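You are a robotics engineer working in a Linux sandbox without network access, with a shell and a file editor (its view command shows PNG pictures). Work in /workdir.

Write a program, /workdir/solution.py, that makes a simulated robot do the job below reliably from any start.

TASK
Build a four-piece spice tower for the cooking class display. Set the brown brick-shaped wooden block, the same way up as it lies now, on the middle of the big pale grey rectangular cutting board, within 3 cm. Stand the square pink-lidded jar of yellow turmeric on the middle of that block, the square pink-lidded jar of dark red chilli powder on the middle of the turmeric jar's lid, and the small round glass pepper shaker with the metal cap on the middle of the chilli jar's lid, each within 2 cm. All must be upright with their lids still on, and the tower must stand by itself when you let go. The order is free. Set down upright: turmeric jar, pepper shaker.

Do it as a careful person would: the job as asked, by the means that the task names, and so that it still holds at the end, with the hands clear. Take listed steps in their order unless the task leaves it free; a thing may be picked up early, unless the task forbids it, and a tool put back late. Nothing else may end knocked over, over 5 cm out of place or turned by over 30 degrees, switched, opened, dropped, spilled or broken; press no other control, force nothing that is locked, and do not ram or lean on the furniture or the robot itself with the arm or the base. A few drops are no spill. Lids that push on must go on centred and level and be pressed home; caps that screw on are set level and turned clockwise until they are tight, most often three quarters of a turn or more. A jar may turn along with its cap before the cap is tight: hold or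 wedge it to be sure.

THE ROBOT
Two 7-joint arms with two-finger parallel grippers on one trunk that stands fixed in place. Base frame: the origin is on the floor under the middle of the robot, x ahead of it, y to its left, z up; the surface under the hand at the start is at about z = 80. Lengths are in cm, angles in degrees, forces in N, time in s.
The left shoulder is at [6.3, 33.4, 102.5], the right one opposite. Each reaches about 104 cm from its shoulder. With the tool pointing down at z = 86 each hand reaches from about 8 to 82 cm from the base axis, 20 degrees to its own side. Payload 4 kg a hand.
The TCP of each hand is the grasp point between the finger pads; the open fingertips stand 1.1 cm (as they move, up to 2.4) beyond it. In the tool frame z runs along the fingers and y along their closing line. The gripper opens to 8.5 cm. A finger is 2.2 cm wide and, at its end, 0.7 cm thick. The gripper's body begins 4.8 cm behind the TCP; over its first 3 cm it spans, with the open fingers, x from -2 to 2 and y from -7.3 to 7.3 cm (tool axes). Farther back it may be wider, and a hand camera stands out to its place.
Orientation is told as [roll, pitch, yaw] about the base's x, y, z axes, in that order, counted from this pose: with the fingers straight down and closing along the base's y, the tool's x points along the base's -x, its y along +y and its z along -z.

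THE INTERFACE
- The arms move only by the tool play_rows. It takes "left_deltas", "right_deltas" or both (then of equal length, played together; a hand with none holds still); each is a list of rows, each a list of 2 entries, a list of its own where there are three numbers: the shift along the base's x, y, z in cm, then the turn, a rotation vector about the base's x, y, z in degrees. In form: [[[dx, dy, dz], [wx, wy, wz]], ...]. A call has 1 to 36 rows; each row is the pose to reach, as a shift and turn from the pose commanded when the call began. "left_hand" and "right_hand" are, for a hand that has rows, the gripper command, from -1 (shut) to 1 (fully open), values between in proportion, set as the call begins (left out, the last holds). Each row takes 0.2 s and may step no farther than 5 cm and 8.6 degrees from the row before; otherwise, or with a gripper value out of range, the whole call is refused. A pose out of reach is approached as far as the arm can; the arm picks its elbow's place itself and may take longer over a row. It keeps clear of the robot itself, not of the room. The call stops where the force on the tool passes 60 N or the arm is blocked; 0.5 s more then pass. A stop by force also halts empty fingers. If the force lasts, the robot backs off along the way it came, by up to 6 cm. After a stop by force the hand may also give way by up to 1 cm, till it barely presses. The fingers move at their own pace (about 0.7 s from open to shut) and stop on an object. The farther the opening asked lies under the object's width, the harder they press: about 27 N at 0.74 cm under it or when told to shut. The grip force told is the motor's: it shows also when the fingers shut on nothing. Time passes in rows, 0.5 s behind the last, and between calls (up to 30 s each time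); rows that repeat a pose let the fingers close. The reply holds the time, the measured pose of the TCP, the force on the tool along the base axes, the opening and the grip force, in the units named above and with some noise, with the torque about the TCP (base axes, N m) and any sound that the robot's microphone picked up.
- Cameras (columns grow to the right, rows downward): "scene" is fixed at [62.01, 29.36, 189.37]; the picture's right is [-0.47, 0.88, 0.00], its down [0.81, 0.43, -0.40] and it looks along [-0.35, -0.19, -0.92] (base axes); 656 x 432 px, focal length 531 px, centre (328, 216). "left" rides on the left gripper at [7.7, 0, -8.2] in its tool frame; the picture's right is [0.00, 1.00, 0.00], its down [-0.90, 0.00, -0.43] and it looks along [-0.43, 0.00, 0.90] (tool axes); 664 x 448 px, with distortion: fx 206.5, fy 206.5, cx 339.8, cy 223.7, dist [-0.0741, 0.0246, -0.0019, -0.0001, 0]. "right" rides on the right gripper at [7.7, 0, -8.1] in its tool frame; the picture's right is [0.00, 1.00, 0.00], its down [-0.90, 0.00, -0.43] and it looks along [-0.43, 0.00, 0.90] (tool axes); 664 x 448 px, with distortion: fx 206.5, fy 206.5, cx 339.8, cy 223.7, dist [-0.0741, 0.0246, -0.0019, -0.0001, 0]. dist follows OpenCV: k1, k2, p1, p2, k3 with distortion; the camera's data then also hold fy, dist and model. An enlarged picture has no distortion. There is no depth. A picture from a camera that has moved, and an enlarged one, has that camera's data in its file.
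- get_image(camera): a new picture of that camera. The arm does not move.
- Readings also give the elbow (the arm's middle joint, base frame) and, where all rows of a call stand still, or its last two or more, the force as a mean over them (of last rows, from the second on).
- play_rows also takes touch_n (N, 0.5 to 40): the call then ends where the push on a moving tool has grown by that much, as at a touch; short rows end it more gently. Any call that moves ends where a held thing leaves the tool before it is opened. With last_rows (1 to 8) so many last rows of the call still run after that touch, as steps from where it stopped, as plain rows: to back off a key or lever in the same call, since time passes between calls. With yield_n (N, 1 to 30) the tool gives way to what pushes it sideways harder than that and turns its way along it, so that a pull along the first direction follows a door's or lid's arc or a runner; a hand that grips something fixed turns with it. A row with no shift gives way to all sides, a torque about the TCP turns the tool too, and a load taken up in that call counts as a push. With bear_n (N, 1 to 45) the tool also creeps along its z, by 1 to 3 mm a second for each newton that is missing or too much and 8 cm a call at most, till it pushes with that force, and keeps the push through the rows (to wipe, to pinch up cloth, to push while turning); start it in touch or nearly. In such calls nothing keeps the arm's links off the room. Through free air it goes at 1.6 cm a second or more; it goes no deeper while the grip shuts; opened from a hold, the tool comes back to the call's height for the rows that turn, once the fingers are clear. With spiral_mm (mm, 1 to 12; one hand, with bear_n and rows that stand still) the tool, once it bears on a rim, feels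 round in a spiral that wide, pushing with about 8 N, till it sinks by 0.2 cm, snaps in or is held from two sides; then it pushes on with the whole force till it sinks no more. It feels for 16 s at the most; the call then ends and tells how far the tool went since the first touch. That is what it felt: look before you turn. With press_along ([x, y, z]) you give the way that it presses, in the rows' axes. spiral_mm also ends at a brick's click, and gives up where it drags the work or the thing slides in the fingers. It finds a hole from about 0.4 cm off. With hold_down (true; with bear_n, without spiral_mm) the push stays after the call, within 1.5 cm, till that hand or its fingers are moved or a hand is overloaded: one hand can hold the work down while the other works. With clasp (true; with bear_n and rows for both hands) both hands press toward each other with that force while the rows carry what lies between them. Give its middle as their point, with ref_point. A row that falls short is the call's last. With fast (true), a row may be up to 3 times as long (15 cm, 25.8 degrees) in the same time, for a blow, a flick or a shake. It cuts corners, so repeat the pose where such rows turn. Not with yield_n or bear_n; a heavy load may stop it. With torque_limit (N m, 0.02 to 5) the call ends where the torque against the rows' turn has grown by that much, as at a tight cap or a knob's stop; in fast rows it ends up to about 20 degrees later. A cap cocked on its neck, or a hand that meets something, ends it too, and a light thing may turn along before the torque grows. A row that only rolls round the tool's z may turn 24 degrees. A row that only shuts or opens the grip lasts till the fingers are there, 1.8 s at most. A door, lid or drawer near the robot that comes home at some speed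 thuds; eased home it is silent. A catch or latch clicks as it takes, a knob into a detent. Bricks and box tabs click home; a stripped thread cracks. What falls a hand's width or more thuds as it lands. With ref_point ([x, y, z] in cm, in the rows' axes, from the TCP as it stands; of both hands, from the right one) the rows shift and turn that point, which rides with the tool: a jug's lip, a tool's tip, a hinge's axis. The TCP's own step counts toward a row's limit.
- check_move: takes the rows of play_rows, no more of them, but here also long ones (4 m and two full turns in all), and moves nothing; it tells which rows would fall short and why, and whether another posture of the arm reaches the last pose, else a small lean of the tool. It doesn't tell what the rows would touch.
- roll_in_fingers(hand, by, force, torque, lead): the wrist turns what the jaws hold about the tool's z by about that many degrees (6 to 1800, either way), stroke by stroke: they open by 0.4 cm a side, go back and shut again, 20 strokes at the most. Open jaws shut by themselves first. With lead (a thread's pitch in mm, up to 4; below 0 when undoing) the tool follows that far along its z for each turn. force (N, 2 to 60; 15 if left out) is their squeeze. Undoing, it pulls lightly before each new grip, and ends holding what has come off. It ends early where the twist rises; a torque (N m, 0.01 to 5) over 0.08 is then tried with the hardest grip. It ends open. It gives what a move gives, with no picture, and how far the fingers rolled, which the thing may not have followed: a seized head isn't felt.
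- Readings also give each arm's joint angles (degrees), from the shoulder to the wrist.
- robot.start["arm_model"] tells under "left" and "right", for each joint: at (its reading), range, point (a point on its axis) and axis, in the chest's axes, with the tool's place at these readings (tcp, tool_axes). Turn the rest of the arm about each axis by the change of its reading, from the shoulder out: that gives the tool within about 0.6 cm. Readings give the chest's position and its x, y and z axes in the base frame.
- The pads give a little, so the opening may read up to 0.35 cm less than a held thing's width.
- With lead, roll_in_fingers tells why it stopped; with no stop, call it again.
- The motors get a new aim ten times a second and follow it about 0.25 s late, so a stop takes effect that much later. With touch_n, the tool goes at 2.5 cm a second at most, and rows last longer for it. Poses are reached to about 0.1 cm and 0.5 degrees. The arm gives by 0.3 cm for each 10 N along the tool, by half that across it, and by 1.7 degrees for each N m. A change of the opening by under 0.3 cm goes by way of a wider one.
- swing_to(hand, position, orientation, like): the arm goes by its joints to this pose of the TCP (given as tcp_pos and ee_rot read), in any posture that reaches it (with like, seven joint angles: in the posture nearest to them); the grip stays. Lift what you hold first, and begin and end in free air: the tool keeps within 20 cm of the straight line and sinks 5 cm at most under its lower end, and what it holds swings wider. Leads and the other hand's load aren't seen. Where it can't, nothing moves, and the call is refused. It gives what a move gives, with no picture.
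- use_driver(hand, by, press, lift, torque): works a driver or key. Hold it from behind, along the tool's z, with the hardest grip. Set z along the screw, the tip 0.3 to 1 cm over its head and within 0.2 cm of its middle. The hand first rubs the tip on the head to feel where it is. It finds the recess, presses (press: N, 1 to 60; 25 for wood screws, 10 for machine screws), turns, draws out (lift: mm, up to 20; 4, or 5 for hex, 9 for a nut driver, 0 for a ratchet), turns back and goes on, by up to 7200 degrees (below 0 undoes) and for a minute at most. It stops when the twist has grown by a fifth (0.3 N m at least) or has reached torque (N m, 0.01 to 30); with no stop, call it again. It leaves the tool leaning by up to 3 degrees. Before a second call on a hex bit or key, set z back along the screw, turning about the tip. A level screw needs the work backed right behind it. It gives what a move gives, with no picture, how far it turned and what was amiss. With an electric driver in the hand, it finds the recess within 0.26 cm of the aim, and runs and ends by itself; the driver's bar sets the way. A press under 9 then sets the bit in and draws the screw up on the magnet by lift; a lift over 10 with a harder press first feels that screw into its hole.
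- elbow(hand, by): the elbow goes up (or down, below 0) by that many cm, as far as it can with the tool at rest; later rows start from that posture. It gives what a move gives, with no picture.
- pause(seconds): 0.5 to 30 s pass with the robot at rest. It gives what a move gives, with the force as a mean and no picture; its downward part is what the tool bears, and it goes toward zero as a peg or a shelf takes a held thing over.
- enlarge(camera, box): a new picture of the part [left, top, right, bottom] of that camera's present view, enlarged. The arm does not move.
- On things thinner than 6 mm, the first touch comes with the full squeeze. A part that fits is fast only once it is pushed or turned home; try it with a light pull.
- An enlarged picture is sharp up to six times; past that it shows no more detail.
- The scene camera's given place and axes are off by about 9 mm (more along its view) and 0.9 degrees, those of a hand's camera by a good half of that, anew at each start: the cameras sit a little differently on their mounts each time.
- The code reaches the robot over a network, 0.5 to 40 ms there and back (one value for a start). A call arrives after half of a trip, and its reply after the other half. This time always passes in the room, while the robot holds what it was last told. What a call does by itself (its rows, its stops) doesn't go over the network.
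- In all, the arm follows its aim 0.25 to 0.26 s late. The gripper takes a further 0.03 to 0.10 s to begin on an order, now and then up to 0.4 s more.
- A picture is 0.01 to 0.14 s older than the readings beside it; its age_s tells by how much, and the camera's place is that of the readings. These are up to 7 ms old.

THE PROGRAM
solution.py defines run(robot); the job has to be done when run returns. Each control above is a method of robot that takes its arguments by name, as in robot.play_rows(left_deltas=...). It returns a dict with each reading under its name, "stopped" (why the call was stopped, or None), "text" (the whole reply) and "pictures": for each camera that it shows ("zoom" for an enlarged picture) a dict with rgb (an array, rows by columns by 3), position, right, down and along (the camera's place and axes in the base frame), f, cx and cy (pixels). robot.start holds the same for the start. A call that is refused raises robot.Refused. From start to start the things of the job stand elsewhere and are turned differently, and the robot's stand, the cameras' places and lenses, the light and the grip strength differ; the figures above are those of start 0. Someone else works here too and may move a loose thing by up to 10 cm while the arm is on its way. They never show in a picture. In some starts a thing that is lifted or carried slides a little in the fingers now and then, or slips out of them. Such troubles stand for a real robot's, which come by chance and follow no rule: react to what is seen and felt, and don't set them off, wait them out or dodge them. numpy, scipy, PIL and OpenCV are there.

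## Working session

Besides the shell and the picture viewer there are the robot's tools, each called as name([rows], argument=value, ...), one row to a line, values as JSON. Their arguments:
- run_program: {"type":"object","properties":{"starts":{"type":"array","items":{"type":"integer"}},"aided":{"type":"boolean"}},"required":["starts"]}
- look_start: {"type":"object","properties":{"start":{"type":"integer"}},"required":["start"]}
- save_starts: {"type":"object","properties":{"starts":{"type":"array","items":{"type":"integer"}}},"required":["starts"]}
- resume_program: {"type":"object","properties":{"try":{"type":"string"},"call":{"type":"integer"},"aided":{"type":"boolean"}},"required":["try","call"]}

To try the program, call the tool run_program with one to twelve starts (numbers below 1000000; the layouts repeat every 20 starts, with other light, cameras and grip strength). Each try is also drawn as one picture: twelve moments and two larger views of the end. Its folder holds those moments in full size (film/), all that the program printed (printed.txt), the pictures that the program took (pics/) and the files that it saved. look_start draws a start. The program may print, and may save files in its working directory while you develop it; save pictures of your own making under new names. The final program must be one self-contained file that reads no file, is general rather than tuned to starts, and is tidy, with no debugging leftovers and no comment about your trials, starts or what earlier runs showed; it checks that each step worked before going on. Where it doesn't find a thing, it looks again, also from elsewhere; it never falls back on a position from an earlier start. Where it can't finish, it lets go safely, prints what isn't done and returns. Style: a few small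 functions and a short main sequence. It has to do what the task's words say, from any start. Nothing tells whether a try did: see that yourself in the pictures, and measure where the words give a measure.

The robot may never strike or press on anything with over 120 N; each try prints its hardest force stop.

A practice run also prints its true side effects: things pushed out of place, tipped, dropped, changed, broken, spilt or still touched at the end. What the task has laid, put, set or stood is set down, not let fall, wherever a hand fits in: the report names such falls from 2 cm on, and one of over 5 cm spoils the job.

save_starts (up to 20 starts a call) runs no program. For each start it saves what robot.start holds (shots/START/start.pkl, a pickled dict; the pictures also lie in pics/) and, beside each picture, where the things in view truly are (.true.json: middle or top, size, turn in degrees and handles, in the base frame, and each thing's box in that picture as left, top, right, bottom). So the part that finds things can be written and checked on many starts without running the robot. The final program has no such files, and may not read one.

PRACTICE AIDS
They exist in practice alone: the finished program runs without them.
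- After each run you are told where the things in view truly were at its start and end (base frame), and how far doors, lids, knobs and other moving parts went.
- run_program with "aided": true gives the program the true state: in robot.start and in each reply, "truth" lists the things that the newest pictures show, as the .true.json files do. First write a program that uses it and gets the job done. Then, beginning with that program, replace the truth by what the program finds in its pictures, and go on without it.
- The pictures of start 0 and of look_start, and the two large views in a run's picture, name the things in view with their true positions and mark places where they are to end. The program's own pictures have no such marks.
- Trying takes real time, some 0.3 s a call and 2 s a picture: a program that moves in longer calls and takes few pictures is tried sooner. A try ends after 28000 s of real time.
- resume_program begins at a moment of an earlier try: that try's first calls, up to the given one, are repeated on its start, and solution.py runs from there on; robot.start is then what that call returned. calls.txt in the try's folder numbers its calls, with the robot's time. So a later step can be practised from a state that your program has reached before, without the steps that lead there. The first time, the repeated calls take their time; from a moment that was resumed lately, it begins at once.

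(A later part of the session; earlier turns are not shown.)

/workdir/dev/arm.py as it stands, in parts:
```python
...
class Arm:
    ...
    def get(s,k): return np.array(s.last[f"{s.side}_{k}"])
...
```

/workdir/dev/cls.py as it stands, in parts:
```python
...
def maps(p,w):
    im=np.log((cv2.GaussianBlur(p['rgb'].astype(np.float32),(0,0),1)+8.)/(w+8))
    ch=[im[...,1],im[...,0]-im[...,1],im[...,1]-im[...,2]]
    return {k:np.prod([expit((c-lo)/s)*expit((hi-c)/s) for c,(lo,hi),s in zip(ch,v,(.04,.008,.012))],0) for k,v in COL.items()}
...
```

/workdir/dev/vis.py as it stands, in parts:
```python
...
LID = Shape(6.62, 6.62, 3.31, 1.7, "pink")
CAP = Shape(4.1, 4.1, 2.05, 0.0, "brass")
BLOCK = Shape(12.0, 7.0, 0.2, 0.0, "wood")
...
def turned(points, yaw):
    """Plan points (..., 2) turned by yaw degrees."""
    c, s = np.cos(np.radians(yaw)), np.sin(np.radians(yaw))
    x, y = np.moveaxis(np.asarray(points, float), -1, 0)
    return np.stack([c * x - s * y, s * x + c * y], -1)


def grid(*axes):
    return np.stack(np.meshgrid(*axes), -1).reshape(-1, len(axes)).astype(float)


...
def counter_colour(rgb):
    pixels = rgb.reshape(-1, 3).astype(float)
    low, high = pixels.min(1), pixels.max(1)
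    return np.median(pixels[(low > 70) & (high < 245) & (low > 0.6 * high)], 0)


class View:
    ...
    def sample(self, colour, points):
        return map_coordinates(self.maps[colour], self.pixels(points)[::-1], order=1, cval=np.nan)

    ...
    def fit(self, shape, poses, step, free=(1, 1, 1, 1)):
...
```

View /workdir/dev/b.png

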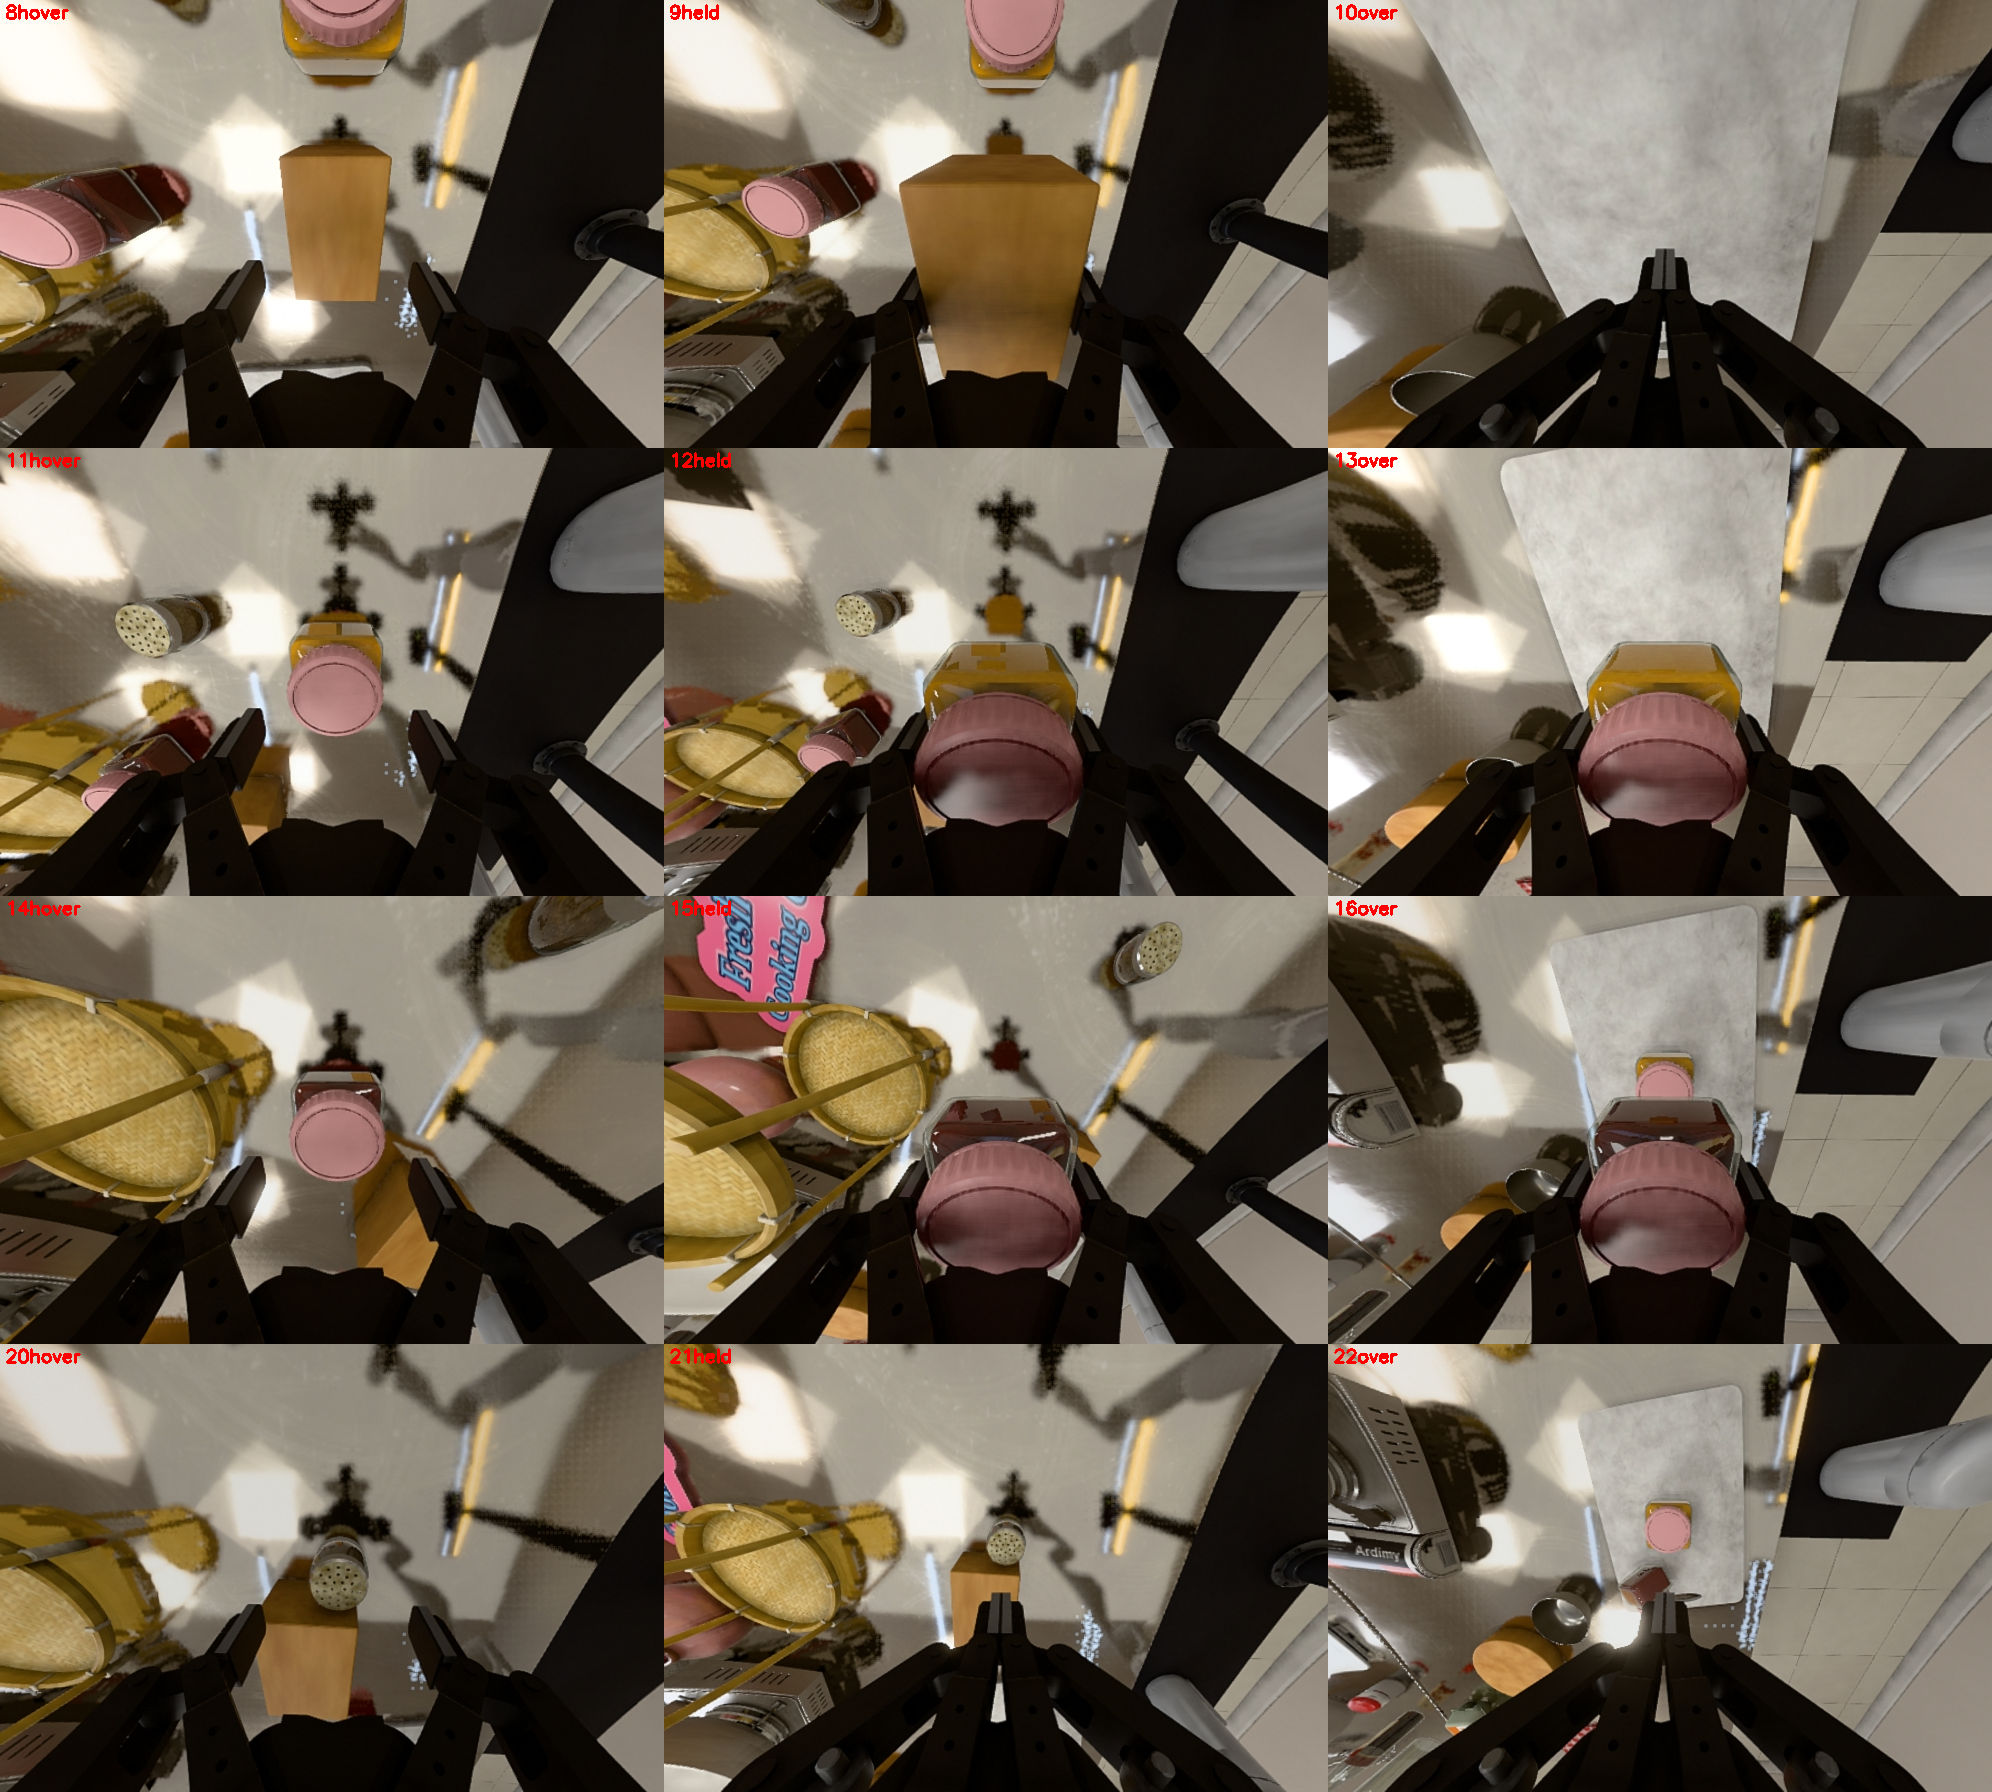

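```bash
cd /workdir && cat > dev/ev3.py <<'E'
import sys,pickle,glob,time; sys.path.insert(0,'dev')
from vis import *
np.set_printoptions(suppress=True,precision=2,linewidth=200)
ang=np.arange(0,360,4.)
def corners(V,pose,r=3.8,d=2.6):
    ring=np.c_[pose[:2]+turned([r,0],ang),np.full(len(ang),pose[2]-d)]
    out={}
    for c in('yellow','red'):
        h=np.nanmean(V.sample(c,ring)*np.exp(4j*np.radians(ang)))
        out[c]=(abs(h),(np.degrees(np.angle(h))/4-45))
    return out
def body(V,pose):
    P=np.array([[*(pose[:2]+turned([3.6,0],a)),pose[2]-d] for a in range(0,360,15) for d in (2.6,4,5.5)])
    return np.array([np.nanmean(V.sample(c,P)) for c in('yellow','red')])
for f in sorted(glob.glob('runs/006_*/data.pkl')):
    D=pickle.load(open(f,'rb')); T={}
    for _,_,t in D: T.update({x['name']:x for x in t})
    def tp(n):
        t=T[n]; c=list(t.get('centre',t.get('top')))
        if 'foot_top_z' in t: c[2]=t['foot_top_z'][1]
        return np.array(c+[t['yaw']])
    W={'r':counter_colour(D[1][1]['rgb']),'l':counter_colour(D[0][1]['rgb'])}
    print(f[9:17],W['r'],counter_colour(D[5][1]['rgb']),W['l'],counter_colour(D[13][1]['rgb']))
    for k,n,sh in ((6,'shaker lid',CAP),(8,'chilli powder jar lid',LID),(10,'turmeric jar lid',LID),(12,'turmeric jar lid',LID),(14,'wooden display block',BLOCK)):
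        V=View(D[k][1],W['l' if k==14 else 'r']); t=tp(n)
        pose,s=V.fit(sh,(t+[.4,-.4,0,3])[None],.6)
        e=pose-t
        x=''
        if sh is LID:
            o=corners(V,pose); x=' '.join(f"{c} {a:.2f} {(y-t[3]+45)%90-45:.1f}" for c,(a,y) in o.items())+f" off {V.eye[:2]-pose[:2]}"
        print('  ',n[:8],e,round(s,2),x)
    print('   survey id',*[ (n[:3],body(View(D[k][1],W['r']),View(D[k][1],W['r']).fit(LID,tp(n)[None],1,(1,1,0,0))[0])) for n in('turmeric jar lid','chilli powder jar lid') for k in (1,3)])
E
python dev/ev3.py 2>&1 | grep -v -i warn
```

```text
start101 [169. 166. 150.] [180. 176. 159.] [173. 160. 141.] [172. 159. 139.]
   shaker l [ 0.25 -0.06  0.08  3.  ] 0.75 
   chilli p [0.14 0.09 0.   3.  ] 0.97 yellow 0.00 0.5 red 0.16 -0.7 off [-0.58  0.7 ]
   turmeric [ 0.21 -0.06 -0.22  3.  ] 1.0 yellow 0.19 -0.5 red 0.05 -40.1 off [0.31 0.02]
   turmeric [-0.09  0.2  -0.15  3.  ] 1.0 yellow 0.18 0.6 red 0.03 39.5 off [ 0.75 -0.48]
   wooden d [ 0.77 -0.36 -0.15  0.12] 0.99 
   survey id ('tur', array([0.22, 0.  ])) ('tur', array([0.18, 0.  ])) ('chi', array([0.  , 0.18])) ('chi', array([0.  , 0.15]))
start103 [188. 173. 148.] [176. 163. 141.] [181. 166. 138.] [167. 156. 132.]
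   shaker l [0.06 0.24 0.3  3.  ] 0.9 
   chilli p [-0.01  0.2  -0.08  3.  ] 0.99 yellow 0.00 -4.7 red 0.09 1.1 off [-0.21  0.64]
   turmeric [ 0.03  0.24 -0.3   3.  ] 1.0 yellow 0.16 0.1 red 0.01 -34.1 off [-0.64 -1.24]
   turmeric [ 0.06  0.01 -0.3   3.  ] 1.0 yellow 0.15 -0.3 red 0.03 -41.9 off [ 0.24 -0.54]
   wooden d [-0.2  -0.17 -0.52 -0.59] 0.96 
   survey id ('tur', array([0.19, 0.  ])) ('tur', array([0.06, 0.  ])) ('chi', array([0.  , 0.12])) ('chi', array([0.  , 0.08]))
start105 [187. 181. 159.] [180. 175. 153.] [154. 141. 120.] [178. 164. 139.]
   shaker l [0.51 0.2  0.37 3.  ] 0.9 
   chilli p [0.25 0.31 0.3  3.  ] 0.99 yellow 0.00 -7.1 red 0.10 0.4 off [-0.18 -0.63]
   turmeric [0.44 0.24 0.15 3.  ] 0.99 yellow 0.16 -0.3 red 0.01 -32.0 off [ 0.14 -0.93]
   turmeric [-0.31  0.39  0.15  3.  ] 0.99 yellow 0.16 -0.0 red 0.00 -33.2 off [ 0.77 -1.42]
   wooden d [ 0.29 -0.1  -0.08 -0.23] 0.98 
   survey id ('tur', array([0.13, 0.  ])) ('tur', array([0.03, 0.  ])) ('chi', array([0.  , 0.12])) ('chi', array([0.  , 0.05]))
start108 [185. 163. 136.] [185. 163. 135.] [191. 172. 148.] [202. 183. 162.]
   shaker l [-0.35 -0.06 -0.9   3.  ] 0.89 
   chilli p [-0.31 -0.1  -0.82  3.  ] 0.99 yellow 0.00 -11.0 red 0.10 -1.4 off [ 1.05 -0.74]
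   turmeric [-0.35 -0.02 -1.05  3.  ] 0.99 yellow 0.20 0.3 red 0.04 -44.5 off [-0.57 -0.75]
   turmeric [-0.09 -0.21 -0.97  3.  ] 0.99 yellow 0.23 -0.4 red 0.04 -40.6 off [0.61 0.3 ]
   wooden d [ 0.17  0.42 -0.82  0.12] 0.99 
   survey id ('tur', array([0.21, 0.  ])) ('tur', array([0.16, 0.  ])) ('chi', array([0.  , 0.11])) ('chi', array([0.  , 0.14]))
start111 [142. 132. 113.] [140. 131. 112.] [166. 154. 134.] [163. 151. 132.]
   shaker l [-0.05  0.16 -0.38  3.  ] 0.78 
   chilli p [-0.12  0.16 -0.38  3.  ] 0.97 yellow 0.00 5.0 red 0.16 -1.7 off [-0.13  0.15]
   turmeric [-0.05  0.13 -0.45  3.  ] 0.99 yellow 0.17 -0.6 red 0.03 -41.9 off [-0.16 -0.95]
   turmeric [-0.05  0.01 -0.52  3.  ] 0.99 yellow 0.17 -1.2 red 0.01 43.6 off [-0.37  1.04]
   wooden d [-0.09 -0.21 -0.22  0.48] 0.99 
   survey id ('tur', array([0.19, 0.  ])) ('tur', array([0.09, 0.  ])) ('chi', array([0.  , 0.13])) ('chi', array([0.  , 0.12]))
start115 [197. 182. 156.] [206. 189. 159.] [170. 152. 132.] [171. 154. 133.]
   shaker l [-0.5   0.46  0.38  3.  ] 0.89 
   chilli p [-0.72  0.24  0.07  3.  ] 0.98 yellow 0.00 -3.8 red 0.09 0.3 off [ 0.35 -0.77]
   turmeric [-0.54  0.54 -0.08  3.  ] 1.0 yellow 0.16 0.9 red 0.04 -42.5 off [0.52 0.04]
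   turmeric [-0.57 -0.66 -0.08  3.  ] 1.0 yellow 0.13 1.0 red 0.00 36.9 off [-0.06  0.85]
   wooden d [-0.13 -0.36  0.45  0.12] 0.98 
   survey id ('tur', array([0.13, 0.  ])) ('tur', array([0.05, 0.  ])) ('chi', array([0.  , 0.12])) ('chi', array([0.  , 0.14]))
start116 [157. 146. 127.] [167. 156. 136.] [162. 150. 128.] [164. 150. 129.]
   shaker l [0.74 0.05 0.08 3.  ] 0.91 
   chilli p [ 0.59  0.24 -0.22  3.  ] 0.99 yellow 0.00 -7.6 red 0.11 -1.3 off [ 0.21 -0.86]
   turmeric [ 0.7   0.05 -0.45  3.  ] 1.0 yellow 0.19 0.0 red 0.00 -37.0 off [-0.88 -0.94]
   turmeric [-0.12  0.54 -0.45  3.  ] 1.0 yellow 0.15 0.0 red 0.02 30.5 off [-0.16 -1.34]
   wooden d [-0.13 -0.1  -0.52  0.12] 0.99 
   survey id ('tur', array([0.13, 0.  ])) ('tur', array([0.05, 0.  ])) ('chi', array([0.  , 0.11])) ('chi', array([0.  , 0.12]))
start117 [173. 162. 143.] [177. 166. 147.] [183. 166. 149.] [190. 172. 155.]
   shaker l [ 0.51 -0.17  1.05  3.  ] 0.81 
   chilli p [ 0.51 -0.02  0.97  3.  ] 0.98 yellow 0.00 -1.6 red 0.15 -1.4 off [-0.83 -0.88]
   turmeric [ 0.47 -0.17  0.82  3.  ] 1.0 yellow 0.13 -1.4 red 0.03 -39.3 off [ 0.05 -0.21]
   turmeric [0.21 0.35 0.82 3.  ] 1.0 yellow 0.16 -0.9 red 0.01 43.4 off [ 0.65 -1.44]
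   wooden d [ 0.06 -0.51  0.6   0.48] 0.91 
   survey id ('tur', array([0.07, 0.  ])) ('tur', array([0.06, 0.  ])) ('chi', array([0.  , 0.18])) ('chi', array([0. , 0.1]))
```

```bash
cd /workdir && cat > dev/ev4.py <<'E'
import sys,pickle,glob,time; sys.path.insert(0,'dev')
from vis import *
np.set_printoptions(suppress=True,precision=2,linewidth=200)
D=pickle.load(open('runs/002_start0/data.pkl','rb'))
W={'right':counter_colour(D[0][1]['right']['rgb']),'left':counter_colour(D[8][1]['left']['rgb'])}
ims=[]
for k,n,sh in ((11,'turmeric jar lid',LID),(12,'turmeric jar lid',LID),(13,'turmeric jar lid',LID),(15,'chilli powder jar lid',LID),(16,'chilli powder jar lid',LID),(17,'shaker lid',CAP),(18,'shaker lid',CAP),(19,'shaker lid',CAP),(20,'shaker lid',CAP)):
    (c,p),=D[k][1].items(); T={x['name']:x for x in D[k][2]}
    t=np.array(T[n]['centre'][:2]+[T[n]['foot_top_z'][1],0])
    V=View(p,W[c]); pose,s=V.fit(sh,t+grid([-1,0,1],[-1,0,1],[-1,0,1],[0]),.6)
    print(k,n,pose-t,s,V.eye-t[:3])
    ims.append(np.hstack([p['rgb'][150:,170:500,::-1],np.dstack([V.maps[sh.colour][150:,170:500]*255]*3).astype(np.uint8)]))
cv2.imwrite('dev/b.png',np.vstack([np.hstack(ims[i:i+3]) for i in range(0,9,3)]))
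E
python dev/ev4.py
```

```text
11 turmeric jar lid [ 0.15  0.04 -0.38  0.  ] 0.9922554399125114 [-0.24 -7.72 11.57]
12 turmeric jar lid [ 0.3   0.15 -0.77  0.  ] 0.5269845930639635 [ 0.   -7.46  4.71]
13 turmeric jar lid [ 0.19  0.11 -0.85  0.  ] 0.6542788559395701 [-0.07 -7.51  4.72]
15 chilli powder jar lid [ 0.3  -0.11 -0.7   0.  ] 0.7421494298462156 [ 2.53 -7.15  4.91]
16 chilli powder jar lid [ 0.19 -0.19 -0.33  0.  ] 0.5528072692863883 [-0.07 -7.6   4.88]
17 shaker lid [0.22 0.11 0.3  0.  ] 0.7535212793568826 [ 0.15  7.64 12.62]
18 shaker lid [ 0.22 -0.04  0.15  0.  ] 0.8389713458914848 [0.18 7.66 5.58]
19 shaker lid [0.19 0.04 0.15 0.  ] 0.7985378787302294 [0.1  7.69 5.55]
20 shaker lid [ 0.11  0.07 -0.38  0.  ] 0.7127366154136761 [-0.26 -7.45 12.93]
```

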